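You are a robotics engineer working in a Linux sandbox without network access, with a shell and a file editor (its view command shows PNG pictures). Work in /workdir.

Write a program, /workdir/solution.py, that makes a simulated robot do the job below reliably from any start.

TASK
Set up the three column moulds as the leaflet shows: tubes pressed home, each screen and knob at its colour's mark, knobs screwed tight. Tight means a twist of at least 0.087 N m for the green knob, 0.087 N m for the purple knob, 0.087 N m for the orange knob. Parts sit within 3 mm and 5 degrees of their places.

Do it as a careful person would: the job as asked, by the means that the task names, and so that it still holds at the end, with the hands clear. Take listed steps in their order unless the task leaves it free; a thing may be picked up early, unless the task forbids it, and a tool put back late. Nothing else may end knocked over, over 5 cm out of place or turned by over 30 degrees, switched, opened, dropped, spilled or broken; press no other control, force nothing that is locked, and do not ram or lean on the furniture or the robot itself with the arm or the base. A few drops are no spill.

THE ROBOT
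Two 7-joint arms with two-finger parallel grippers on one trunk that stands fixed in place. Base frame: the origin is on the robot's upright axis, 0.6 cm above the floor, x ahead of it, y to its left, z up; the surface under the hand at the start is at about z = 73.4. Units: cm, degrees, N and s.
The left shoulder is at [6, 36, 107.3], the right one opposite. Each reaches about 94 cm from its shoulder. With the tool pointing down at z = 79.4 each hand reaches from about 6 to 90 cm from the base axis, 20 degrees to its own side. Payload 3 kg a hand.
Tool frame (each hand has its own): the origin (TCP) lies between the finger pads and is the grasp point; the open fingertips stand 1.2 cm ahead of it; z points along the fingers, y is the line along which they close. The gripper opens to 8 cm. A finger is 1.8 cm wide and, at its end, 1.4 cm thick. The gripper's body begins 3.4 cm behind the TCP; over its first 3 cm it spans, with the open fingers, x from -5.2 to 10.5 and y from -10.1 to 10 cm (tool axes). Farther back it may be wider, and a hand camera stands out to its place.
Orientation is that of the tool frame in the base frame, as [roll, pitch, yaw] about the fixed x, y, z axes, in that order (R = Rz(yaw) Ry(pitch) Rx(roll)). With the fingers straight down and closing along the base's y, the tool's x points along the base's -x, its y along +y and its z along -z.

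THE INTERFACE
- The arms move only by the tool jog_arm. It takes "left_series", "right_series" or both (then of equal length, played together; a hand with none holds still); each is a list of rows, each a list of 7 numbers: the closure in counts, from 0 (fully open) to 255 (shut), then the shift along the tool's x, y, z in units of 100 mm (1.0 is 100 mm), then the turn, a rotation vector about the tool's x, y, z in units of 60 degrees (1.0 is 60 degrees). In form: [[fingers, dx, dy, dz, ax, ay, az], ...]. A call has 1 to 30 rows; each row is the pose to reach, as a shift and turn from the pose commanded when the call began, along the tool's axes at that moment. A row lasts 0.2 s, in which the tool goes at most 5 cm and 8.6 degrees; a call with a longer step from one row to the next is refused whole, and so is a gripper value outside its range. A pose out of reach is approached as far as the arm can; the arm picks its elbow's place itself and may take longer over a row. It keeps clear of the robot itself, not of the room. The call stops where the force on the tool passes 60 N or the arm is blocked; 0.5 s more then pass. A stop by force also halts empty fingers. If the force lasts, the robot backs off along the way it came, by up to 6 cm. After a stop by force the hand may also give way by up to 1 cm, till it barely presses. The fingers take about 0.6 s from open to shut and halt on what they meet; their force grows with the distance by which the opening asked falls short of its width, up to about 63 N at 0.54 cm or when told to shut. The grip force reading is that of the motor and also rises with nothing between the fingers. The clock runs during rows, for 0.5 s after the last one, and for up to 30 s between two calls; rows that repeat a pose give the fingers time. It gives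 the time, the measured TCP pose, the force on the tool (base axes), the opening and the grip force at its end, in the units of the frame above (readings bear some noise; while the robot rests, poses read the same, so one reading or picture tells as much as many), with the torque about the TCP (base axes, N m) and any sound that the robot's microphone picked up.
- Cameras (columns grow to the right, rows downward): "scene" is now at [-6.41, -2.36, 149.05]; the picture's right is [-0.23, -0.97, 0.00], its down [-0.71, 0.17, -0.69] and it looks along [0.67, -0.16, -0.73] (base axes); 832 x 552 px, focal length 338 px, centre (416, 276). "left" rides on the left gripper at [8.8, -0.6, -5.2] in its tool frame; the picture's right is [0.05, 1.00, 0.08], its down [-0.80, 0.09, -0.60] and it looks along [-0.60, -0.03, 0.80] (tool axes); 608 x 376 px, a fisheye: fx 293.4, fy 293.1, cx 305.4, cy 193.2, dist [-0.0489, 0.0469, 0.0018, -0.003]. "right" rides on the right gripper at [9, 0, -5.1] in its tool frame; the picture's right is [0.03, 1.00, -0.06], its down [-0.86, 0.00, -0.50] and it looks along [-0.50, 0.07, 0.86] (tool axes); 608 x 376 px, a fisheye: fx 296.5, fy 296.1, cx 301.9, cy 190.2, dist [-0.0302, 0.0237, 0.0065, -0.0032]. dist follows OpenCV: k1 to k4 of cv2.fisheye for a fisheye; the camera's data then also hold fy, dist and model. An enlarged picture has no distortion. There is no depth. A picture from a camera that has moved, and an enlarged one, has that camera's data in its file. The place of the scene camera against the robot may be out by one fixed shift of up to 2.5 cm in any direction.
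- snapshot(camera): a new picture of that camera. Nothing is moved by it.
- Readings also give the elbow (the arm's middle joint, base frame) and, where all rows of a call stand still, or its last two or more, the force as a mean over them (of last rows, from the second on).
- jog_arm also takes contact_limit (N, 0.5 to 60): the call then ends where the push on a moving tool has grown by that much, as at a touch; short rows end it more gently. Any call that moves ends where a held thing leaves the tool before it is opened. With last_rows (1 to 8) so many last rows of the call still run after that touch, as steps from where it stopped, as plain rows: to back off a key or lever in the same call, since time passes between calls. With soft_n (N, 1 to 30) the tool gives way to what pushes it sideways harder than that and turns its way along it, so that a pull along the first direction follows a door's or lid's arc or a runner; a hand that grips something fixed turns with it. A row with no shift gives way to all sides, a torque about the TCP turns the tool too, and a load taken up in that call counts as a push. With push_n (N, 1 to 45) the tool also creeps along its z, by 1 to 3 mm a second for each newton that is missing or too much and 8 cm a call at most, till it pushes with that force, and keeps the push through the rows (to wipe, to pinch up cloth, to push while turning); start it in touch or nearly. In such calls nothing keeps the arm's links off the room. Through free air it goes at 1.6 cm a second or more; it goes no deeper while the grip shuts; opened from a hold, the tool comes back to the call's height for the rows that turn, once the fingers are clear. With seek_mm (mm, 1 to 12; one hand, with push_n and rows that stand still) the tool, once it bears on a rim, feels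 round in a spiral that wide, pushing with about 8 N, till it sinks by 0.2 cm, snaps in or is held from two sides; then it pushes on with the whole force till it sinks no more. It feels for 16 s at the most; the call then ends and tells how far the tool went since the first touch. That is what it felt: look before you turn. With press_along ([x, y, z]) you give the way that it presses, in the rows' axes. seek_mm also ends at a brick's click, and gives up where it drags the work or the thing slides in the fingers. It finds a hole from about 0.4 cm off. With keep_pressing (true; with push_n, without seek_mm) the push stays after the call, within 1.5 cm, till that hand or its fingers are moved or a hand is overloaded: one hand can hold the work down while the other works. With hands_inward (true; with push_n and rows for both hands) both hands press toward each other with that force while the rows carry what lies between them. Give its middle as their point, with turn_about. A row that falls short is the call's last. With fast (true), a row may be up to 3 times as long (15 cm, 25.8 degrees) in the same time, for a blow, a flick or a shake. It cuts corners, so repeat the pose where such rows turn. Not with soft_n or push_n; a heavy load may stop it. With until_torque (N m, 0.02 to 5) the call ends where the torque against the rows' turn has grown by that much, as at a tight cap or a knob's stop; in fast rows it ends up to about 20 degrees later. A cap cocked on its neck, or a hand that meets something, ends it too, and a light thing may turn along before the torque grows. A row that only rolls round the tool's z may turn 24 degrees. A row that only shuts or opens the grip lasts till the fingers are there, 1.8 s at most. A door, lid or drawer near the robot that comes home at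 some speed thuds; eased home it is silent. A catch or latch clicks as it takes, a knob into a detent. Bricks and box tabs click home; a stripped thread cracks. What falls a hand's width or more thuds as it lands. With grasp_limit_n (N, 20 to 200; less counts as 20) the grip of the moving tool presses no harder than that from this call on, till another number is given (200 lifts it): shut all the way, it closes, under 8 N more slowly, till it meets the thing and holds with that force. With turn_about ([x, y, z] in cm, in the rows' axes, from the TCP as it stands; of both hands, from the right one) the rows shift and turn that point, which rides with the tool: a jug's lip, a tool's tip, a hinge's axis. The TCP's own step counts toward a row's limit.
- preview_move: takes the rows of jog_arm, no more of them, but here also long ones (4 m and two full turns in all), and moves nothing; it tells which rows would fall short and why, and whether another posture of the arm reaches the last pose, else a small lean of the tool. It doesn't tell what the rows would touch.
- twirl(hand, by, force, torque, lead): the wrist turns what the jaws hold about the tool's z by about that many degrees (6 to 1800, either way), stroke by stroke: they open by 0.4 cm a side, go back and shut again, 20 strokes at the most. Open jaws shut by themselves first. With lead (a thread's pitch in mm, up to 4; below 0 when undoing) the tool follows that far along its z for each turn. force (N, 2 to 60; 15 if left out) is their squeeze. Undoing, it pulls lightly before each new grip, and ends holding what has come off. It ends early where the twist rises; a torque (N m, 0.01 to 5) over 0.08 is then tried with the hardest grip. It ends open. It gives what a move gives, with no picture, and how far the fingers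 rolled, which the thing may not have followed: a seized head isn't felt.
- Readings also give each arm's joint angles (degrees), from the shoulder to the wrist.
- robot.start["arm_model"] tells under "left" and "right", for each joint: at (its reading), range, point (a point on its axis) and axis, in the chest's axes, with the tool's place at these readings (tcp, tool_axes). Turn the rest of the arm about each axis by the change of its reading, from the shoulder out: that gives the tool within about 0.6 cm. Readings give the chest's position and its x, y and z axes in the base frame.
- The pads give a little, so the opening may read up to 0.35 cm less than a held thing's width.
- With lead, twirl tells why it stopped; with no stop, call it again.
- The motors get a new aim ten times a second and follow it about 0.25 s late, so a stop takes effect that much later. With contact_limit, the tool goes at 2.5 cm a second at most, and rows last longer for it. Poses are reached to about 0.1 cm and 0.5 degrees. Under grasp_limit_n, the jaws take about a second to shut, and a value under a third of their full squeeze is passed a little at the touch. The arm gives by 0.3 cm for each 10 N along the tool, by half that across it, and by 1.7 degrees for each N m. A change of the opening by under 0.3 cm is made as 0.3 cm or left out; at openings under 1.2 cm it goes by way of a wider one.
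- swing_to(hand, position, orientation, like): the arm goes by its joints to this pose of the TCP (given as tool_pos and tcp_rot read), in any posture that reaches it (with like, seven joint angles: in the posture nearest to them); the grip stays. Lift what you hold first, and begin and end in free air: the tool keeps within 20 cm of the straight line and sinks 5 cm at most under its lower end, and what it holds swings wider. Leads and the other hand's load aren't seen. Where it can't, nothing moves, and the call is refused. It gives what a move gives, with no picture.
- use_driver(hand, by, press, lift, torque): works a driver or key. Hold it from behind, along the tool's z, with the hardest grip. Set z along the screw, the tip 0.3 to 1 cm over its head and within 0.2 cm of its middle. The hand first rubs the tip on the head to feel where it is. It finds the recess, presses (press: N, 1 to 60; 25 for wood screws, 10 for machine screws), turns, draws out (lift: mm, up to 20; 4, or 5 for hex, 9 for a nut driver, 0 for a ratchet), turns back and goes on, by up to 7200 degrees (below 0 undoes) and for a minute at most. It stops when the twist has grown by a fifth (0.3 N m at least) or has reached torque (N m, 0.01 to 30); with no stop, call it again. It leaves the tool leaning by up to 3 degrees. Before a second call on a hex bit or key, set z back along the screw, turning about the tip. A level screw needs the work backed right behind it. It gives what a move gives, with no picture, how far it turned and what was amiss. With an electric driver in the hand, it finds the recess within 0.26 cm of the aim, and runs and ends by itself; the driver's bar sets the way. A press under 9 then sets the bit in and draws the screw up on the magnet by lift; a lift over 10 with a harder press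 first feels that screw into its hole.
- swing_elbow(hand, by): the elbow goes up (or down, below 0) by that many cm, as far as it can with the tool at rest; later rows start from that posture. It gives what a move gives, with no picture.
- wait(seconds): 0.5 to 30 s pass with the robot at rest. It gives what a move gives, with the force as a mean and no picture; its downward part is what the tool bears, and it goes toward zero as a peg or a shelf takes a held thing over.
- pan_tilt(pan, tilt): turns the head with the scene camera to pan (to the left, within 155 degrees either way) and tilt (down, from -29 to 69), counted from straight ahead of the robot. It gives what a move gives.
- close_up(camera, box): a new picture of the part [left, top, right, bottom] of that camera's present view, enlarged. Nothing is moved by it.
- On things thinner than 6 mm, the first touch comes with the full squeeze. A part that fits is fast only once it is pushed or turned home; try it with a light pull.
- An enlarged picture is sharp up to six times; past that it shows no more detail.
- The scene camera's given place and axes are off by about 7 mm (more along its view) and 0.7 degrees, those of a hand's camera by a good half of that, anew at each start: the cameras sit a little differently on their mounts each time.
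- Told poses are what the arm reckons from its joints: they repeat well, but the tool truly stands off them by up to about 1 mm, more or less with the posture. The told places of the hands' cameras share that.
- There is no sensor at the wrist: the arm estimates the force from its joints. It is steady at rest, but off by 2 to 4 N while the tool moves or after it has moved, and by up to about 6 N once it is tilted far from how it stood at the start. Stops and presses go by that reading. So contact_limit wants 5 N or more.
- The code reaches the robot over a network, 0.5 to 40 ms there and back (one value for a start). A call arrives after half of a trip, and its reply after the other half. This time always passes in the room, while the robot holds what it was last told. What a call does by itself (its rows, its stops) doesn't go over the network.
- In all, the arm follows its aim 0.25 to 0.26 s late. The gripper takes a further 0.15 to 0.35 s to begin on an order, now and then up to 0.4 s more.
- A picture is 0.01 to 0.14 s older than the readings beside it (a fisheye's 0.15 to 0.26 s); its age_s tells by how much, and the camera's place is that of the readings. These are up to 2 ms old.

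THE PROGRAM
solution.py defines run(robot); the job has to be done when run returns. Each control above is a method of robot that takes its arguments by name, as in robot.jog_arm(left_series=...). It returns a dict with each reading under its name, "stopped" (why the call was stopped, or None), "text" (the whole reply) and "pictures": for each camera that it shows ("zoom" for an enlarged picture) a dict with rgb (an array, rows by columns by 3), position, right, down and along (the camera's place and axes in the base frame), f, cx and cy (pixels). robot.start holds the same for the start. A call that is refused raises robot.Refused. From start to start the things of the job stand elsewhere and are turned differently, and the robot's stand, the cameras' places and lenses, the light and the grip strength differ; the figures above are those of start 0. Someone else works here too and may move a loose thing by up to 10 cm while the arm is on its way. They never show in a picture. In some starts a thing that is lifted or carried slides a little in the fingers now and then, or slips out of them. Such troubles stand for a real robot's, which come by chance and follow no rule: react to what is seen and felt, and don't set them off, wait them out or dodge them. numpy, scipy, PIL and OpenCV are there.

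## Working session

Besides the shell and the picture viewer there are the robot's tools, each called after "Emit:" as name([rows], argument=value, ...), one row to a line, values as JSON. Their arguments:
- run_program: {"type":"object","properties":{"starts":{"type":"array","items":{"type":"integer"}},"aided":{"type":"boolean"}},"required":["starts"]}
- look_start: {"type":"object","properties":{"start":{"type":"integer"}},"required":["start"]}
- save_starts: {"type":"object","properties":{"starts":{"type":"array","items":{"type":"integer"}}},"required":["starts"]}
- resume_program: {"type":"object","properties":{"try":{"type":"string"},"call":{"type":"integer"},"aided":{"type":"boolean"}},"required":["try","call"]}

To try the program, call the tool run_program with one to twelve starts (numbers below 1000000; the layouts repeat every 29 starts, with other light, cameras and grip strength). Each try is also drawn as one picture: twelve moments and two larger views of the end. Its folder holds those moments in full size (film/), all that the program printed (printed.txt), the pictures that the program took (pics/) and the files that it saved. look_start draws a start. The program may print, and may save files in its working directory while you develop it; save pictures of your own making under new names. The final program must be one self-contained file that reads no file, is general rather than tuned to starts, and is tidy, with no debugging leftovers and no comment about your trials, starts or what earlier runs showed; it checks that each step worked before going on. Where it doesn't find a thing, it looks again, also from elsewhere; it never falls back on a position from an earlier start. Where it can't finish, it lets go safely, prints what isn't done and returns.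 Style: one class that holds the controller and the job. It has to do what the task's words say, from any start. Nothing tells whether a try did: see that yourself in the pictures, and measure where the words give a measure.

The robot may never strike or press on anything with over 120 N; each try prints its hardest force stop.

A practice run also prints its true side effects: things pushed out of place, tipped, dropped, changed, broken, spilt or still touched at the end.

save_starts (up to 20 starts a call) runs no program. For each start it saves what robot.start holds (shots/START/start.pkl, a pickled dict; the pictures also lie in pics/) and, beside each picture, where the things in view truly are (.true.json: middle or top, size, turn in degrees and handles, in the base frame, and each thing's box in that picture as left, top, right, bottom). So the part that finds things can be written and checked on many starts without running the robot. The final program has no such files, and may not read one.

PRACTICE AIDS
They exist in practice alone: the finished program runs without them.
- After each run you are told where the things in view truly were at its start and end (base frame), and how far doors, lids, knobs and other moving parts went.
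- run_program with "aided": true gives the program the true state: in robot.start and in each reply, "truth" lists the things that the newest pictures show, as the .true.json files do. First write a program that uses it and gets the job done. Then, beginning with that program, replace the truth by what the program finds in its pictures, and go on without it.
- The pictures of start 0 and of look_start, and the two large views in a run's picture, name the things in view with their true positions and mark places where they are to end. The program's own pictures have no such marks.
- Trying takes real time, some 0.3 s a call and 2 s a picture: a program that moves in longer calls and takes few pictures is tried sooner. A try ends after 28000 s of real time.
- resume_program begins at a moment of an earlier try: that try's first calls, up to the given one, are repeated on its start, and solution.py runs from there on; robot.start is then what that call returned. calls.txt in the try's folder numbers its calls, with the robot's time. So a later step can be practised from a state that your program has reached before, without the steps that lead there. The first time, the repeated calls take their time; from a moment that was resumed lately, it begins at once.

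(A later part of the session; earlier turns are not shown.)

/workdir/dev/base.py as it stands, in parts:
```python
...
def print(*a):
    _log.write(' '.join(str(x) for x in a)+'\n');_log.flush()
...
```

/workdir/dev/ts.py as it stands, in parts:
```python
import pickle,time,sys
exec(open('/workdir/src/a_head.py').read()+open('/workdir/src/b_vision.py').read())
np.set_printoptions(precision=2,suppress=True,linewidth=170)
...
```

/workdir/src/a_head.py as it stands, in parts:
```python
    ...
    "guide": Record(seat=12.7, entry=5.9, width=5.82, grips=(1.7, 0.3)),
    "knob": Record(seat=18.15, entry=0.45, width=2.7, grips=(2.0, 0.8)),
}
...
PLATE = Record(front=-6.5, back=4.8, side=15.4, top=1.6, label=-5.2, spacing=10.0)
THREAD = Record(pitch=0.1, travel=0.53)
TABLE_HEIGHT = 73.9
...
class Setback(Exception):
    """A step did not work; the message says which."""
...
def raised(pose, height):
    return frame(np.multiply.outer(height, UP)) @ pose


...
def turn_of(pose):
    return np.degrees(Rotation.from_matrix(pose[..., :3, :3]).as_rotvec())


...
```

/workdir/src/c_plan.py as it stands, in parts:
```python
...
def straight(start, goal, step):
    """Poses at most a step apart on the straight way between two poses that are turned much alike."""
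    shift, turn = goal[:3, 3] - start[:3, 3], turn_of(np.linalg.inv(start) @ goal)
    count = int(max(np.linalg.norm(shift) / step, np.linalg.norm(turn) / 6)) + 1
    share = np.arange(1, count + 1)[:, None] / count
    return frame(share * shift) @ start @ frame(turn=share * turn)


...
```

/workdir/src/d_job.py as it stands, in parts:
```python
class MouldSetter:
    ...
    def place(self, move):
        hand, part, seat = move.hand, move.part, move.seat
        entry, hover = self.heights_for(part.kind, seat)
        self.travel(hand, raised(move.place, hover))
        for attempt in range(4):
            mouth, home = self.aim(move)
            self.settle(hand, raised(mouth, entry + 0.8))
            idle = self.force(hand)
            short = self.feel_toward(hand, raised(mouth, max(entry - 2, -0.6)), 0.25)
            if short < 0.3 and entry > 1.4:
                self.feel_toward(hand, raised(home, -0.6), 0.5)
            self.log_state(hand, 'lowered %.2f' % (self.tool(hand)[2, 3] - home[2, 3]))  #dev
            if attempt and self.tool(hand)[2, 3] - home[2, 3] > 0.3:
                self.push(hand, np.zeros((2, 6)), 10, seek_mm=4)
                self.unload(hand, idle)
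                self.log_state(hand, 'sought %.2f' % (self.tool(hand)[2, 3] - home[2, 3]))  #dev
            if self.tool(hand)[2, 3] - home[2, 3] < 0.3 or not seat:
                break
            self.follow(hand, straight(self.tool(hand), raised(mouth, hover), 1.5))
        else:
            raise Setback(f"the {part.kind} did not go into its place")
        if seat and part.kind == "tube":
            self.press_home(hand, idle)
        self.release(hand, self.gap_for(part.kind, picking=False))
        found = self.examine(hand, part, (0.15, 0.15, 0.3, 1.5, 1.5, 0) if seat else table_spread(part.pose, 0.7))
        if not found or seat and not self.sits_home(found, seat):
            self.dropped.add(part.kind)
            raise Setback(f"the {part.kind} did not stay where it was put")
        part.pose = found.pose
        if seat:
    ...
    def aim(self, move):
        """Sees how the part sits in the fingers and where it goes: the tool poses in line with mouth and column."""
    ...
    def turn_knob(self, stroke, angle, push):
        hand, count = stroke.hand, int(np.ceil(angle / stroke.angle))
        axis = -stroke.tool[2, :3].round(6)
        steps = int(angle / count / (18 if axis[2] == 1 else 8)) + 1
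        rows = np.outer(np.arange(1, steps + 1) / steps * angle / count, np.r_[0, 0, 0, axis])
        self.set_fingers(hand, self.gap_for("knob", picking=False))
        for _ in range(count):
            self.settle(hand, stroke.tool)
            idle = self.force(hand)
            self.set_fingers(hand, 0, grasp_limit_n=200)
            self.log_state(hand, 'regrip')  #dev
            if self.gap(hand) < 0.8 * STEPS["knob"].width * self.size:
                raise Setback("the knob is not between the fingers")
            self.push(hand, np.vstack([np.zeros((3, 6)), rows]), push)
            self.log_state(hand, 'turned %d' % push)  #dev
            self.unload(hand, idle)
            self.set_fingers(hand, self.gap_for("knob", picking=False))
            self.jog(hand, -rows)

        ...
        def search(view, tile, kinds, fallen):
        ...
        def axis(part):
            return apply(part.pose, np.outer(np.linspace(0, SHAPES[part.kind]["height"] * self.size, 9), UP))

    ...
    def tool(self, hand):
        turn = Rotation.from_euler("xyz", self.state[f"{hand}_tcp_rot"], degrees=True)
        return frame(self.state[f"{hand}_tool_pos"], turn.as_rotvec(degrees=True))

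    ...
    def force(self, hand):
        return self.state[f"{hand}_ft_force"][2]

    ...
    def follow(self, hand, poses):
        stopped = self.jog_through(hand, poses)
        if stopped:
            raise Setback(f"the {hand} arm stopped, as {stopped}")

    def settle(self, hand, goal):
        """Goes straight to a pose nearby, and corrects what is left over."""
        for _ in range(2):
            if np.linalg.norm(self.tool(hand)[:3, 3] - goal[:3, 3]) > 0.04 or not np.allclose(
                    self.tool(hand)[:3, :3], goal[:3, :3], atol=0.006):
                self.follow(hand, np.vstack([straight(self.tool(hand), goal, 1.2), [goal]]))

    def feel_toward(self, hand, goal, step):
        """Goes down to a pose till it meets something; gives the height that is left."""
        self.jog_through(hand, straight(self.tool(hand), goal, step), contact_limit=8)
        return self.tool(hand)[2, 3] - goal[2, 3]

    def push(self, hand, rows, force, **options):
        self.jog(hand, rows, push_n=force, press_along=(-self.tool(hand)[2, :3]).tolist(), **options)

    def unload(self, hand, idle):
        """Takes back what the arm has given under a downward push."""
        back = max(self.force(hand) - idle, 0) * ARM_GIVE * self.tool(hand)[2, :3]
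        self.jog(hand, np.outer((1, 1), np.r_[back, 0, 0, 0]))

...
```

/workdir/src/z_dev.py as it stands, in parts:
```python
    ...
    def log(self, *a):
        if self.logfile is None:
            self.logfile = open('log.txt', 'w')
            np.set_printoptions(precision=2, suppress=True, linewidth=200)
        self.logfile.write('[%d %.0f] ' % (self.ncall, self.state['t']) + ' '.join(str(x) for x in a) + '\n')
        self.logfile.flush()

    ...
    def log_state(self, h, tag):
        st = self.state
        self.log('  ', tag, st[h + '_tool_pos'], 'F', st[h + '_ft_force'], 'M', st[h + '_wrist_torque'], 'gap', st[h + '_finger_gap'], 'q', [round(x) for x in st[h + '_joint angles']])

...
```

```bash
cd /workdir; L=runs/014_start2/log.txt; wc $L; grep -v -e regrip -e turned -e ' press ' -e ' top ' $L | sed -e 's/ M \[[^]]*\]//' -e 's/  */ /g' | cut -c1-190 | head -150
```

```text
  230  5119 26403 runs/014_start2/log.txt
[32 57] CAL 9 [ 79.34 -21.8 73.15 -4.04] size 1.0078 {'scene': array([-0.04, 1.18, 0.84, 0.67, -0.21, -0.41]), 'right': array([-0.41, 0.58, 0.44, 0.6 , -0.08, 0.18]), 'left': array([ 0.29, -
[33 57] colours ('green', 'purple', 'orange') [np.float64(1.0), np.float64(0.99), np.float64(0.99)]
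[42 57] SURVEY missing set() cup [79.7 4.5] 0.96; cup [ 62.6 -38.6] 0.88; cup [66.8 -7.9] 0.88; tube [62.3 13.6] 0.76; tube [72.4 10.2] 0.73; tube [83.4 12.1] 0.58; green screen [ 60.5 -58.2
[42 57] MOVE cup None right -> green cost 0.0 [66.81 -7.89 75.76] tilt 0 roll -15 => [ 80.05 -11.74 77.38] tilt 0 roll -15
[46 72] examine cup sup 0.97 vis 1.00 d [ 0.09 0.04 -0.02] turn [-0. 0. 0.]
[51 79] gripped 5.87 [66.91, -7.87, 75.66] F [-1.7, 1.8, 0.8] gap 5.78 q [17, 48, 8, 96, -11, 37, -8]
[55 83] in hand sup 0.99 vis 0.92 d [-0.04 0.04 -0.05] turn [-0.09 0.1 -0. ]
[55 83] mouth ring sup 0.92 vis 0.61 d [ 0.05 0. -0. ] turn [ 0. -0. 0.] seat [ 0.05 0. -0. ]
[58 88] lowered 0.05 [80.04, -11.74, 77.3] F [-1.3, -1.6, 3.4] gap 5.78 q [14, 68, 7, 55, -8, 58, -12]
[62 91] examine cup sup 0.88 vis 1.00 d [-0.01 -0. -0.08] turn [-0. 0.07 -0. ] seat [0.01 0.03 1.58]
[62 91] MOVE cup None right -> purple cost 0.0 [ 62.57 -38.64 75.76] tilt 0 roll -15 => [ 79.34 -21.8 77.38] tilt 0 roll -15
[65 98] examine cup sup 0.89 vis 1.00 d [ 0.06 -0.09 -0.03] turn [-0. 0. 0.]
[71 106] gripped 5.87 [62.63, -38.78, 75.71] F [-2.6, 0.7, 0.5] gap 5.74 q [-3, 35, 0, 121, -1, 24, -14]
[75 111] in hand sup 0.98 vis 0.91 d [ 0.03 -0.03 -0.06] turn [ 0.12 0.19 -0. ]
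[75 111] mouth ring sup 0.89 vis 0.61 d [ 0.05 -0.03 0. ] turn [ 0. -0. 0.] seat [ 0.05 -0.03 0. ]
[78 116] lowered 0.04 [79.42, -21.77, 77.34] F [-1.3, 0.2, 0.6] gap 5.74 q [8, 59, 4, 71, -5, 50, -12]
[82 119] examine cup sup 0.88 vis 1.00 d [-0.05 -0.08 -0.08] turn [ 0.11 0.1 -0. ] seat [ 0.03 -0.09 1.56]
[82 119] MOVE cup None right -> table cost 12.7 [79.73 4.49 75.76] tilt 45 roll 101 => [62.65 -9.4 75.77] tilt 45 roll -47
[86 132] examine cup sup 1.00 vis 1.00 d [ 0.02 -0.05 -0.06] turn [ 0. -0. -0.]
[92 140] gripped 5.87 [79.69, 4.43, 75.72] F [-0.9, 0.2, 1.3] gap 5.76 q [20, 74, 10, 54, 52, 33, 87]
[98 154] in hand sup 1.00 vis 0.78 d [-0.09 -0.01 -0.03] turn [0.02 0.23 0.02]
[101 158] lowered -0.10 [62.61, -9.4, 75.73] F [-0.1, -1.2, 3.5] gap 5.76 q [41, 53, -7, 89, -38, 66, -40]
[105 162] examine cup sup 0.99 vis 1.00 d [-0.01 -0.02 -0.02] turn [-0. 0. -0.]
[105 162] MOVE cup None right -> orange cost 0.0 [62.61 -9.36 75.65] tilt 0 roll -15 => [ 78.63 -31.85 77.38] tilt 0 roll -15
[108 167] examine cup sup 0.95 vis 1.00 d [ 0.09 -0.03 0.06] turn [-0. -0. -0.]
[114 175] gripped 5.87 [62.72, -9.36, 75.72] F [-0.5, -2.2, 0.1] gap 5.78 q [23, 42, 2, 108, -2, 31, -13]
[118 181] in hand sup 0.98 vis 0.92 d [ 0.01 0. -0.11] turn [-0.04 0.34 0. ]
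[118 181] mouth ring sup 0.89 vis 0.61 d [ 0.04 -0.07 0. ] turn [ 0. -0. 0.] seat [ 0.04 -0.07 0. ]
[120 185] lowered 0.03 [78.72, -31.86, 77.31] F [-1.6, -1.8, 3.0] gap 5.78 q [5, 55, -3, 79, 3, 46, -17]
[124 188] examine cup sup 0.89 vis 1.00 d [-0.02 -0.05 -0.05] turn [-0.09 0.12 0. ] seat [ 0.04 -0.05 1.58]
[124 188] MOVE tube None right -> green cost 0.3 [62.34 13.56 83.45] tilt 0 roll 15 => [ 80.05 -11.74 85.55] tilt 0 roll -15
[127 196] examine tube sup 0.85 vis 1.00 d [0.07 0.11 0.02] turn [-0. 0. 0.]
[131 202] gripped 5.04 [62.43, 13.66, 83.5] F [-3.2, -2.3, 3.7] gap 4.99 q [38, 53, 5, 72, -5, 54, 17]
[135 208] in hand sup 0.76 vis 0.88 d [ 0.05 -0.04 -0.04] turn [ 0.1 -0.12 -0. ]
[135 208] mouth cup sup 0.83 vis 0.69 d [-0.04 -0.03 0. ] turn [-0. -0. 0.] seat [-0.03 0.02 1.58]
[139 215] lowered 0.21 [80.1, -11.59, 85.75] F [-1.6, -1.5, 1.6] gap 4.99 q [16, 59, 4, 59, -3, 62, -14]
[145 220] > heard: snap
[151 226] examine tube sup 0.83 vis 0.87 d [-0.19 -0.11 -0.04] turn [-0.05 0.52 -0. ] seat [-0.03 0.03 2.17]
[151 226] MOVE tube None right -> orange cost 1.4 [72.41 10.17 83.44] tilt 6 roll -16 => [ 78.63 -31.85 85.55] tilt 6 roll -16
[154 231] examine tube sup 0.87 vis 1.00 d [0.07 0.09 0.02] turn [-0. 0. 0.]
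[160 239] gripped 5.04 [72.49, 10.29, 83.46] F [-2.0, -2.2, 3.0] gap 4.99 q [30, 65, 8, 52, -7, 58, -13]
[164 246] in hand sup 0.76 vis 0.88 d [ 0.05 -0.01 0.05] turn [ 0.02 0.08 -0. ]
[164 246] mouth cup sup 0.82 vis 0.68 d [-0.04 0.02 0. ] turn [-0. 0. 0.] seat [ 0.01 -0.02 1.58]
[168 252] lowered 0.14 [78.73, -31.82, 85.74] F [-2.2, -0.7, 2.1] gap 4.99 q [3, 43, 0, 88, 2, 43, -17]
[172 256] > heard: snap
[178 261] examine tube sup 0.84 vis 0.85 d [-0.11 -0.05 0.01] turn [-0.36 0.86 0. ] seat [-0.1 -0.02 2.12]
[178 261] MOVE tube None left -> table cost 4.4 [83.38 12.09 83.43] tilt 6 roll 16 => [62.65 -9.4 83.43] tilt 6 roll 16
[183 274] examine tube sup 0.81 vis 1.00 d [-0. 0.03 -0.07] turn [-0. -0. -0.]
[189 282] gripped 5.04 [83.28, 12.1, 83.41] F [0.1, -0.6, -1.2] gap 5.0 q [12, 65, 10, 52, -8, 57, -12]
[193 287] in hand sup 0.73 vis 0.70 d [-0.02 0.11 0.06] turn [-0.5 0.2 0.05]
[196 291] lowered -0.13 [62.6, -9.4, 83.41] F [-1.0, 0.3, 6.3] gap 5.0 q [25, 47, 16, 88, -14, 41, -8]
[200 295] examine tube sup 0.83 vis 1.00 d [ 0.02 0.04 -0.01] turn [-0. 0. 0.]
[200 295] MOVE tube None right -> purple cost 0.4 [62.7 -9.47 83.29] tilt 0 roll -15 => [ 79.34 -21.8 85.55] tilt 0 roll -30
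[206 310] examine tube sup 0.68 vis 1.00 d [0.09 0.12 0.03] turn [-0. -0. -0.]
[209 315] gripped 5.04 [62.81, -9.36, 83.36] F [-1.5, 0.6, 2.7] gap 4.94 q [16, 33, 9, 110, -8, 37, -10]
[213 319] in hand sup 0.77 vis 0.82 d [ 0.15 0.03 -0.27] turn [-0.03 0.09 0. ]
[213 319] mouth cup sup 0.80 vis 0.66 d [0.01 0.04 0. ] turn [-0. 0. 0.] seat [ 0.04 -0.05 1.56]
[217 325] > heard: snap
[217 325] lowered 0.16 [79.53, -21.79, 85.49] F [-0.4, 0.0, -0.3] gap 4.94 q [6, 51, 7, 73, -6, 56, -27]
[224 331] examine tube sup 0.81 vis 0.87 d [-0.06 -0.12 -0.12] turn [-0.2 -0.13 0. ] seat [ 0.01 -0.15 2.14]
[224 331] MOVE screen orange right -> orange cost 0.0 [ 72. -51.31 88.15] tilt 0 roll -15 => [ 78.63 -31.85 90.28] tilt 0 roll -15
[227 336] examine screen sup 0.81 vis 1.00 d [-0.07 -0.02 0. ] turn [0. 0. 0.]
[233 344] gripped 0.60 [71.91, -51.3, 88.15] F [-2.8, -1.0, 1.7] gap 0.56 q [-10, 35, -3, 97, 3, 48, -16]
[237 350] in hand sup 0.76 vis 0.82 d [-0.08 0.01 0.2 ] turn [-0.11 -0.36 -0. ]
[237 350] mouth tube sup 0.70 vis 0.77 d [-0.03 0.02 -0. ] turn [0. 0. 0.] seat [0.02 0.05 2.12]
[241 360] lowered -0.21 [78.66, -31.79, 90.27] F [-2.0, -1.3, 1.7] gap 0.56 q [1, 43, 3, 80, -2, 58, -14]
[245 364] examine screen sup 0.89 vis 0.39 d [ 0.04 -0.14 0.05] turn [-0.08 -0.19 -0. ] seat [ 0.07 -0.01 1.94]
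[245 364] MOVE screen green right -> green cost 1.3 [ 60.49 -58.25 88.15] tilt 6 roll -17 => [ 80.05 -11.74 90.28] tilt 6 roll -16
[248 368] examine screen sup 0.82 vis 1.00 d [-0.07 -0.05 0. ] turn [0. 0. 0.]
[253 374] gripped 0.60 [60.42, -58.29, 88.11] F [-2.1, -2.2, 2.0] gap 0.56 q [-16, 20, -6, 124, 7, 30, -20]
[257 381] in hand sup 0.80 vis 0.81 d [-0.07 -0.01 0.06] turn [ 0.06 0.19 -0.01]
[257 381] mouth tube sup 0.71 vis 0.78 d [0. 0.02 0. ] turn [0. 0. 0.] seat [0. 0.06 2.17]
[260 391] lowered -0.09 [79.88, -11.77, 90.21] F [-0.2, 0.0, 1.6] gap 0.56 q [12, 50, 9, 70, -7, 54, -12]
[264 394] examine screen sup 0.77 vis 0.37 d [-0.02 0.07 -0.06] turn [ 0.15 0.39 -0. ] seat [-0.01 0.05 1.96]
[264 394] MOVE screen purple right -> purple cost 4.2 [ 90.34 -43.38 88.16] tilt 18 roll -18 => [ 79.34 -21.8 90.28] tilt 18 roll -38
[267 399] examine screen sup 0.81 vis 1.00 d [-0.08 -0.02 0. ] turn [-0. 0. 0.]
[273 407] gripped 0.60 [90.27, -43.36, 88.11] F [-0.9, -0.4, 2.1] gap 0.56 q [-8, 63, 5, 53, 1, 47, -17]
[277 412] in hand sup 0.82 vis 0.82 d [-0.01 -0.05 0.04] turn [ 0.13 0.59 -0.04]
[277 412] mouth tube sup 0.78 vis 0.70 d [0.02 0.02 0. ] turn [-0. 0. 0.] seat [ 0.04 -0.11 2.14]
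[281 422] lowered -0.03 [79.3, -22.04, 90.23] F [-1.1, -1.1, 1.6] gap 0.56 q [-2, 40, 14, 92, 1, 33, -34]
[285 426] examine screen sup 0.76 vis 0.34 d [-0.09 0.11 -0.03] turn [ 0.12 0.28 -0. ] seat [ 0. -0.16 2.03]
[285 426] MOVE guide None right -> green cost 0.0 [60.51 5.1 74.85] tilt 0 roll -15 => [ 80.05 -11.74 87.66] tilt 0 roll -15
[288 432] examine guide sup 0.96 vis 1.00 d [ 0.03 0.1 -0. ] turn [-0. 0. 0.]
[292 438] gripped 5.87 [60.55, 5.2, 74.85] F [-0.1, -0.7, 3.1] gap 5.78 q [26, 52, 12, 92, -15, 38, -6]
[296 444] in hand sup 0.94 vis 0.93 d [-0.03 0.07 -0.05] turn [-0.09 0.11 -0. ]
[296 444] mouth screen sup 0.66 vis 0.43 d [-0.05 -0.01 -0. ] turn [-0. -0. 0.] seat [-0.01 0.05 1.96]
[296 444] mouth tube sup 0.74 vis 0.57 d [-0.08 -0.02 -0. ] turn [-0. 0. 0.] seat [-0.08 0.01 2.16]
[300 452] lowered -0.58 [80.03, -11.77, 88.67] F [-2.5, -1.1, 2.2] gap 5.78 q [14, 57, 8, 58, -7, 66, -12]
[304 455] examine guide sup 0.95 vis 0.94 d [-0. -0.02 -1.03] turn [ 0.28 -0.39 -0. ] seat [-0.04 0.03 12.72]
[304 455] MOVE guide None right -> purple cost 0.2 [ 58.79 -48.98 74.85] tilt 0 roll -15 => [ 79.34 -21.8 87.66] tilt 0 roll -30
[307 461] examine guide sup 0.96 vis 1.00 d [ 0.01 -0.1 -0.01] turn [0. 0. 0.]
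[312 468] gripped 5.87 [58.76, -49.07, 74.87] F [1.2, -0.1, 1.9] gap 5.77 q [-12, 34, -2, 126, 4, 20, -18]
[316 475] in hand sup 0.89 vis 0.93 d [ 0.03 0.01 -0.03] turn [-0.04 0.17 0. ]
[316 475] mouth screen sup 0.77 vis 0.40 d [-0.08 -0.08 -0. ] turn [ 0. -0. 0.] seat [ 0.02 -0.17 2.03]
[316 475] mouth tube sup 0.77 vis 0.54 d [-0. 0.01 0. ] turn [-0. 0. 0.] seat [ 0.02 -0.13 2.14]
[319 481] lowered -0.57 [79.41, -21.93, 88.68] F [-0.6, 0.7, 3.5] gap 5.77 q [5, 48, 8, 74, -6, 58, -27]
[323 485] examine guide sup 0.96 vis 0.95 d [-0.05 -0.03 -0.96] turn [0.06 0.24 0. ] seat [ 0.03 -0.14 12.74]
[323 485] MOVE guide None right -> orange cost 0.6 [ 80.66 -45.38 74.86] tilt 0 roll 30 => [ 78.63 -31.85 87.66] tilt 0 roll -30
[326 492] examine guide sup 0.95 vis 1.00 d [ 0.04 -0.15 -0.01] turn [0. 0. 0.]
[332 500] gripped 5.87 [80.74, -45.55, 74.88] F [-1.4, -0.7, 2.7] gap 5.71 q [-3, 64, -6, 67, 7, 50, 27]
[336 506] in hand sup 0.96 vis 0.93 d [0.02 0. 0.02] turn [ 0.02 0.18 -0. ]
[336 506] mouth screen sup 0.76 vis 0.40 d [-0.12 0.01 0. ] turn [ 0. -0. 0.] seat [-0.09 -0.03 1.94]
[336 506] mouth tube sup 0.74 vis 0.54 d [-0.14 -0. 0. ] turn [-0. -0. 0.] seat [-0.08 0.02 2.12]
[339 513] lowered -0.58 [78.73, -31.86, 88.67] F [-2.7, -1.5, 2.1] gap 5.71 q [-1, 44, 5, 81, -5, 55, -28]
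[343 516] examine guide sup 0.95 vis 0.94 d [-0.15 0.02 -0.91] turn [ 0.05 -0.03 -0. ] seat [-0.08 -0.03 12.74]
[343 516] MOVE knob orange right -> orange cost 0.0 [ 65.77 -29.65 75.17] tilt 0 roll -15 => [ 78.63 -31.85 93.46] tilt 0 roll -15
[346 521] examine knob sup 0.92 vis 1.00 d [ 0.02 -0.04 0.01] turn [-0. 0. -0.]
[351 527] gripped 2.72 [65.81, -29.67, 75.21] F [-2.2, -1.5, 1.7] gap 2.66 q [2, 40, 3, 113, -5, 27, -12]
[355 533] in hand sup 0.88 vis 0.64 d [-0.05 -0.01 0.05] turn [0.01 0.07 0. ]
[355 533] mouth guide sup 0.91 vis 0.40 d [ 0.01 -0.07 -0. ] turn [0. 0. 0.] seat [-0.08 -0.1 12.74]
[358 538] lowered 0.14 [78.55, -31.88, 93.68] F [-0.6, -3.2, 1.9] gap 2.66 q [0, 40, 4, 80, -3, 60, -14]
[362 541] examine knob sup 0.90 vis 1.00 d [-0.05 -0.01 0.03] turn [-0.02 0.07 0. ] seat [-0.1 -0.03 18.31]
[362 541] stroke right 270 [-0. -0. -1.]
[455 693] tops [20.78 20.26 20.2 ]
[471 718] tops [20.78 20.26 20.2 20.12]
[486 742] tops [20.78 20.26 20.2 20.12 20.14]
[487 743] MOVE knob purple right -> purple cost 0.1 [ 56.84 -21.15 75.17] tilt 0 roll -15 => [ 79.34 -21.8 93.46] tilt 0 roll -15
[491 752] examine knob sup 0.95 vis 1.00 d [ 0.04 -0.01 0.01] turn [ 0. 0. -0.]
[497 759] gripped 2.72 [56.86, -21.15, 75.21] F [-1.3, -1.2, 1.5] gap 2.71 q [6, 33, 9, 128, -14, 20, -5]
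[501 765] in hand sup 0.91 vis 0.67 d [ 0.1 -0.03 0.02] turn [ 0.06 -0.02 0. ]
[501 765] mouth guide sup 0.91 vis 0.41 d [-0.04 -0.04 -0. ] turn [0. 0. 0.] seat [-0. -0.18 12.74]
[504 769] lowered 0.18 [79.48, -21.86, 93.69] F [-1.4, 0.1, 1.3] gap 2.71 q [4, 45, 10, 72, -8, 64, -12]
[508 773] examine knob sup 0.94 vis 1.00 d [-0.01 -0.02 -0.02] turn [ 0.27 0.08 -0. ] seat [ 0.06 -0.15 18.31]
[508 773] stroke right 270 [-0. -0. -1.]
[602 925] tops [20.81 20.27 20.18]
[620 952] tops [20.81 20.27 20.18 20.14]
[636 977] tops [20.81 20.27 20.18 20.14 20.14]
[637 978] MOVE knob green right -> green cost 0.2 [ 56.85 -27.56 75.17] tilt 0 roll -15 => [ 80.05 -11.74 93.46] tilt 0 roll -15
[641 986] examine knob sup 0.95 vis 1.00 d [ 0.03 -0.02 0. ] turn [-0. 0. 0.]
[647 994] gripped 2.72 [56.84, -27.65, 75.12] F [-0.8, -0.8, 1.9] gap 2.69 q [1, 32, 7, 131, -10, 18, -8]
[651 1000] in hand sup 0.91 vis 0.65 d [-0.02 -0. -0.04] turn [ 0.01 -0.09 -0. ]
[651 1000] mouth guide sup 0.92 vis 0.41 d [-0. -0.01 0. ] turn [ 0. -0. 0.] seat [-0.04 0.01 12.72]
[654 1004] lowered 0.21 [79.97, -11.8, 93.58] F [-2.7, -1.2, 4.6] gap 2.69 q [12, 54, 12, 57, -10, 70, -11]
[658 1007] examine knob sup 0.97 vis 1.00 d [-0.08 -0.09 -0.08] turn [ 0.24 -0.04 0. ] seat [-0.1 -0.11 18.28]
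[658 1007] stroke right 270 [-0. -0. -1.]
[752 1161] tops [20.79 20.26 20.17]
[769 1187] tops [20.79 20.26 20.17 20.13]
[784 1211] tops [20.79 20.26 20.17 20.13 20.13]
```

```bash
cd /workdir; L=runs/014_start2/log.txt; grep -e regrip -e turned -e ' press ' -e ' top ' $L | sed -e 's/  */ /g' -e 's/q \[.*, \([-0-9]*\)\]/q7 \1/' | cut -c1-150 | head -42; grep -B1 'turned 38' $L | sed -e 's/  */ /g' -e 's/gap.*//' | grep -v '^--'| tail -12
```

```text
[141 217] press [80.13, -11.59, 85.74] F [-2.6, -1.9, 6.3] M [0.18, -0.1, -0.06] gap 4.99 q7 -14
[142 218] press [80.17, -11.59, 85.73] F [-4.4, -2.5, 11.2] M [0.13, 0.02, -0.04] gap 4.99 q7 -14
[143 218] press [80.21, -11.58, 85.72] F [-5.7, -2.6, 15.6] M [0.04, -0.04, -0.1] gap 4.99 q7 -14
[144 219] press [80.24, -11.55, 85.71] F [-5.0, -3.0, 19.3] M [-0.02, -0.04, -0.1] gap 4.99 q7 -14
[145 220] press [80.27, -11.59, 85.63] F [-8.5, -4.0, 23.8] M [0.06, 0.09, 0.07] gap 4.99 q7 -14
[146 221] press [80.27, -11.58, 85.62] F [-8.5, -4.6, 27.1] M [0.05, 0.01, 0.08] gap 4.99 q7 -14
[170 254] press [78.7, -31.82, 85.72] F [-2.0, -1.0, 7.4] M [0.1, -0.02, 0.09] gap 4.99 q7 -17
[171 255] press [78.72, -31.81, 85.71] F [-1.1, -1.2, 11.6] M [0.01, 0.15, 0.17] gap 4.99 q7 -17
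[172 256] press [78.75, -31.83, 85.62] F [-4.1, -2.0, 16.0] M [0.07, 0.19, 0.03] gap 4.99 q7 -17
[173 257] press [78.78, -31.83, 85.62] F [-7.7, -2.1, 21.2] M [0.09, 0.22, 0.04] gap 4.98 q7 -17
[219 327] press [79.56, -21.78, 85.49] F [-2.1, -1.1, 3.5] M [0.06, -0.04, -0.06] gap 4.94 q7 -27
[370 555] top [78.59, -31.88, 95.29] F [-1.6, -1.0, 10.9] M [0.02, 0.15, 0.04] gap 0.0 q7 -169
[375 560] regrip [78.52, -31.87, 93.18] F [-2.5, -0.5, 0.1] M [-0.02, -0.15, -0.05] gap 2.82 q7 -168
[376 564] turned 15 [78.69, -31.89, 93.14] F [-3.3, 0.7, 15.8] M [0.05, 0.13, -0.11] gap 2.82 q7 54
[382 572] regrip [78.55, -31.85, 93.2] F [-2.5, -0.1, -0.6] M [0.02, -0.27, 0.07] gap 2.76 q7 -168
[383 576] turned 15 [78.63, -31.81, 93.18] F [-3.0, 0.6, 16.1] M [0.1, 0.07, 0.02] gap 2.74 q7 54
[389 584] regrip [78.47, -31.98, 93.13] F [-3.2, -1.3, 1.7] M [0.05, -0.22, -0.04] gap 2.74 q7 -169
[390 588] turned 15 [78.59, -31.87, 93.12] F [-3.2, 2.5, 15.0] M [-0.17, 0.24, 0.06] gap 2.71 q7 54
[396 597] regrip [78.52, -31.85, 93.15] F [-1.4, -1.3, 1.1] M [0.0, -0.01, -0.12] gap 2.66 q7 -168
[397 601] turned 15 [78.6, -31.83, 93.09] F [-2.6, -0.5, 15.8] M [0.22, -0.01, -0.08] gap 2.66 q7 54
[403 609] regrip [78.45, -31.88, 93.14] F [-1.1, -1.2, 1.6] M [0.11, -0.1, -0.06] gap 2.66 q7 -168
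[404 613] turned 15 [78.62, -31.9, 93.09] F [-2.6, 0.1, 14.8] M [-0.11, -0.06, -0.05] gap 2.66 q7 54
[410 621] regrip [78.5, -31.84, 93.13] F [-0.5, -0.7, 2.1] M [0.02, -0.11, -0.04] gap 2.66 q7 -168
[411 625] turned 15 [78.59, -31.81, 93.07] F [-2.2, 0.2, 16.0] M [-0.12, -0.06, -0.02] gap 2.66 q7 54
[417 634] regrip [78.57, -31.92, 93.12] F [-1.3, -0.8, 1.8] M [0.03, -0.01, -0.04] gap 2.66 q7 -169
[418 638] turned 15 [78.65, -31.78, 93.05] F [-2.2, 2.0, 14.3] M [0.11, -0.06, -0.06] gap 2.66 q7 53
[423 645] regrip [78.5, -31.88, 93.15] F [-2.3, -0.7, 1.5] M [0.04, -0.15, -0.05] gap 2.66 q7 -169
[424 650] turned 15 [78.63, -31.92, 93.09] F [-1.4, -0.9, 12.3] M [-0.23, 0.12, -0.08] gap 2.66 q7 54
[434 664] top [78.57, -31.88, 94.77] F [-3.1, -0.7, 10.1] M [0.06, -0.02, -0.09] gap 0.0 q7 -169
[441 671] regrip [78.54, -31.82, 93.24] F [-0.2, -0.9, 2.9] M [0.03, 0.08, -0.02] gap 2.66 q7 -168
[442 676] turned 38 [78.84, -31.85, 93.04] F [-5.0, -1.3, 38.3] M [-0.32, 0.43, -0.04] gap 2.66 q7 74
[452 690] top [78.6, -31.85, 94.71] F [-3.4, -0.3, 10.7] M [-0.05, -0.1, -0.05] gap 0.0 q7 -169
[459 698] regrip [78.51, -31.8, 93.18] F [-2.7, -1.7, 0.8] M [0.1, -0.19, -0.07] gap 2.71 q7 -168
[460 702] turned 38 [78.85, -31.78, 93.04] F [-6.3, 0.6, 40.7] M [-0.27, 0.22, 0.16] gap 2.72 q7 74
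[468 716] top [78.61, -31.89, 94.63] F [-1.1, -0.5, 10.2] M [0.04, 0.06, -0.14] gap 0.0 q7 -169
[474 722] regrip [78.54, -31.9, 93.17] F [-1.5, -0.8, 1.9] M [0.17, -0.09, 0.09] gap 2.7 q7 -168
[475 726] turned 38 [78.82, -31.82, 93.04] F [-6.0, 2.2, 36.7] M [-0.26, 0.03, 0.05] gap 2.68 q7 73
[483 739] top [78.54, -31.84, 94.65] F [-0.3, -0.7, 9.1] M [0.11, 0.23, -0.03] gap 0.0 q7 -169
[516 787] top [79.48, -21.94, 95.32] F [-1.7, -1.3, 10.4] M [0.0, 0.1, -0.06] gap 0.0 q7 -168
[523 794] regrip [79.47, -21.96, 93.26] F [-0.8, 0.1, 1.3] M [-0.09, 0.02, -0.16] gap 2.74 q7 -167
[524 798] turned 15 [79.52, -21.9, 93.23] F [-2.2, -1.5, 14.7] M [0.14, 0.15, -0.15] gap 2.71 q7 56
[530 806] regrip [79.41, -21.93, 93.22] F [-2.4, 0.5, 1.9] M [-0.11, -0.08, 0.01] gap 2.7 q7 -168
[588 904] regrip [79.42, -21.96, 93.18] F [-1.0, -1.4, 1.8] M [0.08, 0.01, -0.01] 
[589 908] turned 38 [79.69, -21.83, 93.0] F [-8.1, -2.6, 38.5] M [0.06, 0.31, -0.09] 
[606 930] regrip [79.45, -21.99, 93.09] F [-1.6, -0.7, 1.6] M [0.1, -0.08, 0.08] 
[607 934] turned 38 [79.65, -21.74, 92.87] F [-5.8, -1.4, 37.6] M [0.09, 0.19, 0.24] 
[624 956] regrip [79.38, -21.93, 93.17] F [-1.5, -0.2, 3.0] M [-0.03, -0.15, -0.07] 
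[625 961] turned 38 [79.65, -21.81, 93.03] F [-7.0, 0.1, 35.3] M [-0.23, 0.28, 0.21] 
[738 1139] regrip [80.05, -11.85, 93.15] F [-0.9, 0.5, 1.9] M [-0.06, 0.12, -0.13] 
[739 1143] turned 38 [80.25, -11.67, 92.94] F [-5.3, 0.1, 36.6] M [-0.21, -0.03, -0.02] 
[755 1165] regrip [79.94, -11.86, 93.13] F [-2.0, 0.4, 2.4] M [-0.09, -0.03, 0.06] 
[756 1169] turned 38 [80.2, -11.71, 92.99] F [-5.4, -4.2, 37.3] M [0.13, 0.07, 0.13] 
[772 1191] regrip [79.96, -11.86, 93.18] F [-0.5, -0.4, 1.2] M [0.04, 0.09, -0.08] 
[773 1195] turned 38 [80.2, -11.7, 93.06] F [-2.8, -3.2, 37.1] M [0.05, 0.28, 0.24] 
```

View /workdir/runs/014_start2/film.png

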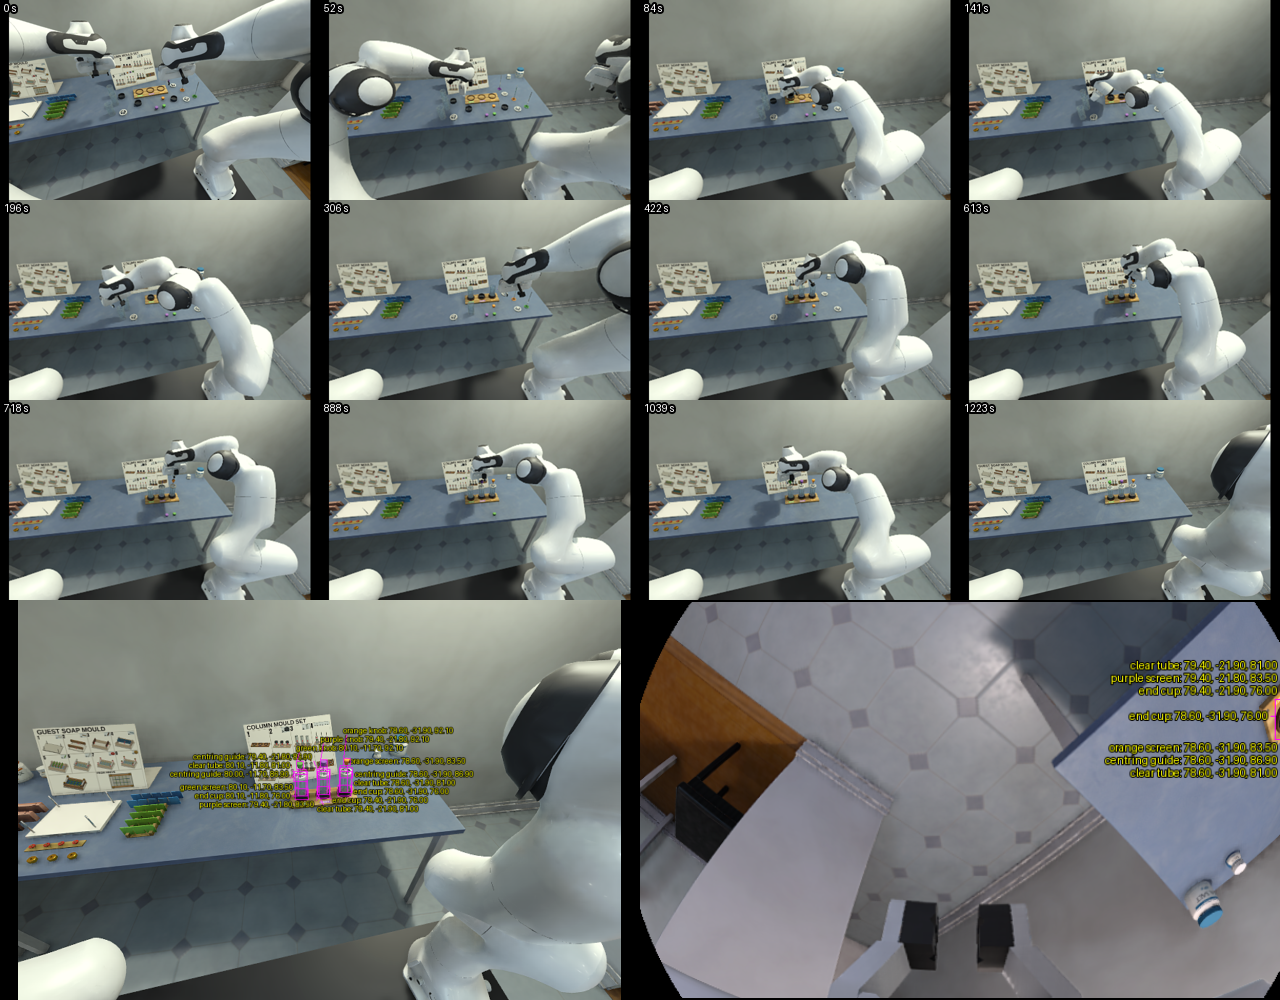

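```bash
cd /workdir; python3 - <<'E'
s=open('src/a_head.py').read()
s=s.replace("seat=18.15, entry=0.45","seat=18.29, entry=0.35").replace("travel=0.53","travel=0.68")
open('src/a_head.py','w').write(s)
s=open('src/d_job.py').read()
a=s.index("        for attempt in range(4):\n            mouth");b=s.index('        if seat and part.kind == "tube":')
s=s[:a]+'''        for attempt in range(4):
            mouth, home = self.aim(move)
            self.settle(hand, raised(mouth, entry + 0.8))
            idle, deep_enough = self.force(hand), home[2, 3] + min(0.6 * entry, 0.6)
            short = self.feel_toward(hand, raised(mouth, max(entry - 2, -0.6)), 0.25)
            if short < 0.3 and entry > 1.4:
                self.feel_toward(hand, raised(home, -0.6), 0.5)
            self.log_state(hand, 'lowered %.2f' % (self.tool(hand)[2, 3] - home[2, 3]))  #dev
            if attempt and self.tool(hand)[2, 3] > deep_enough:
                self.push(hand, np.zeros((2, 6)), 10, seek_mm=4)
                self.unload(hand, idle)
                self.log_state(hand, 'sought %.2f' % (self.tool(hand)[2, 3] - home[2, 3]))  #dev
            if self.tool(hand)[2, 3] < deep_enough or not seat:
                break
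            self.follow(hand, straight(self.tool(hand), raised(mouth, hover), 1.5))
        else:
            raise Setback(f"the {part.kind} did not go into its place")
'''+s[b:]
s=s.replace("            self.settle(hand, stroke.tool)\n","            self.settle(hand, stroke.tool, 0.12)\n")
s=s.replace('''    def settle(self, hand, goal):''','''    def settle(self, hand, goal, within=0.05):''').replace('''            if np.linalg.norm(self.tool(hand)[:3, 3] - goal[:3, 3]) > 0.04 or not np.allclose(
                    self.tool(hand)[:3, :3], goal[:3, :3], atol=0.006):
''','''            miss = np.linalg.inv(self.tool(hand)) @ goal
            if max(np.linalg.norm(miss[:3, 3]), np.linalg.norm(turn_of(miss)[:2]) / 6) > within:
''')
s=s.replace("(18 if axis[2] == 1 else 8)","(22 if axis[2] == 1 else 8)")
open('src/d_job.py','w').write(s)
E
python3 build.py
cat > tools/sum.py <<'E'
import sys,glob,re
for f in sorted(glob.glob(f'/workdir/runs/{sys.argv[1]}_start*/log.txt'),key=lambda f:int(re.search(r'start(\d+)',f)[1])):
    L=open(f).read().split('\n');name=f.split('/')[-2];pr=open(f.replace('log.txt','printed.txt')).read().strip().split('\n')
    mv=' '.join(re.sub(r'.*MOVE (\w)\w+ \w+ (\w)\w+ -> (\w).*?tilt (\d+).*tilt (\d+).*',lambda m:m[1]+('L' if m[2]=='l' else '')+m[5]+('*' if m[3]=='t' else ''),l) for l in L if 'MOVE' in l)
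    print('==',name,L[-2].split(']')[0]+']',mv,'|',pr[-1][:60])
    for k,l in enumerate(L):
        l=re.sub(' +',' ',l);bad=('SETBACK' in l or 'sought' in l or ('>' in l and 'MOVE' not in l and 'snap' not in l))
        if 'SURVEY' in l and('set()' not in l or 'FALLEN' in l): print('  ',l.split(']')[0]+']',re.search('missing (set\(\)|{.*?})',l)[0],[p for p in l.split(';') if 'FALLEN' in p][:3] if 'FALLEN' in l else '');continue
        m=re.search(r'(in hand|mouth \w+|examine \w+) sup (\S+) vis (\S+) d \[(.*?)\] turn \[(.*?)\]',l)
        if m:
            d=[abs(float(x)) for x in m[4].split()];t=[abs(float(x)) for x in m[5].split()]
            bad=float(m[2])<0.6 or (m[1]=='in hand' and (max(d)>0.3 or max(t)>1.5)) or (m[1][0]=='m' and max(d)>0.2) or max(d[:2])>0.6
        m=re.search(r'lowered (\S+)',l)
        if m and float(m[1])>0.3: bad=True
        if bad: print('  ',re.sub(r' M \[.*?\]','',l)[:170])
E
```

```text
1362 lines
```

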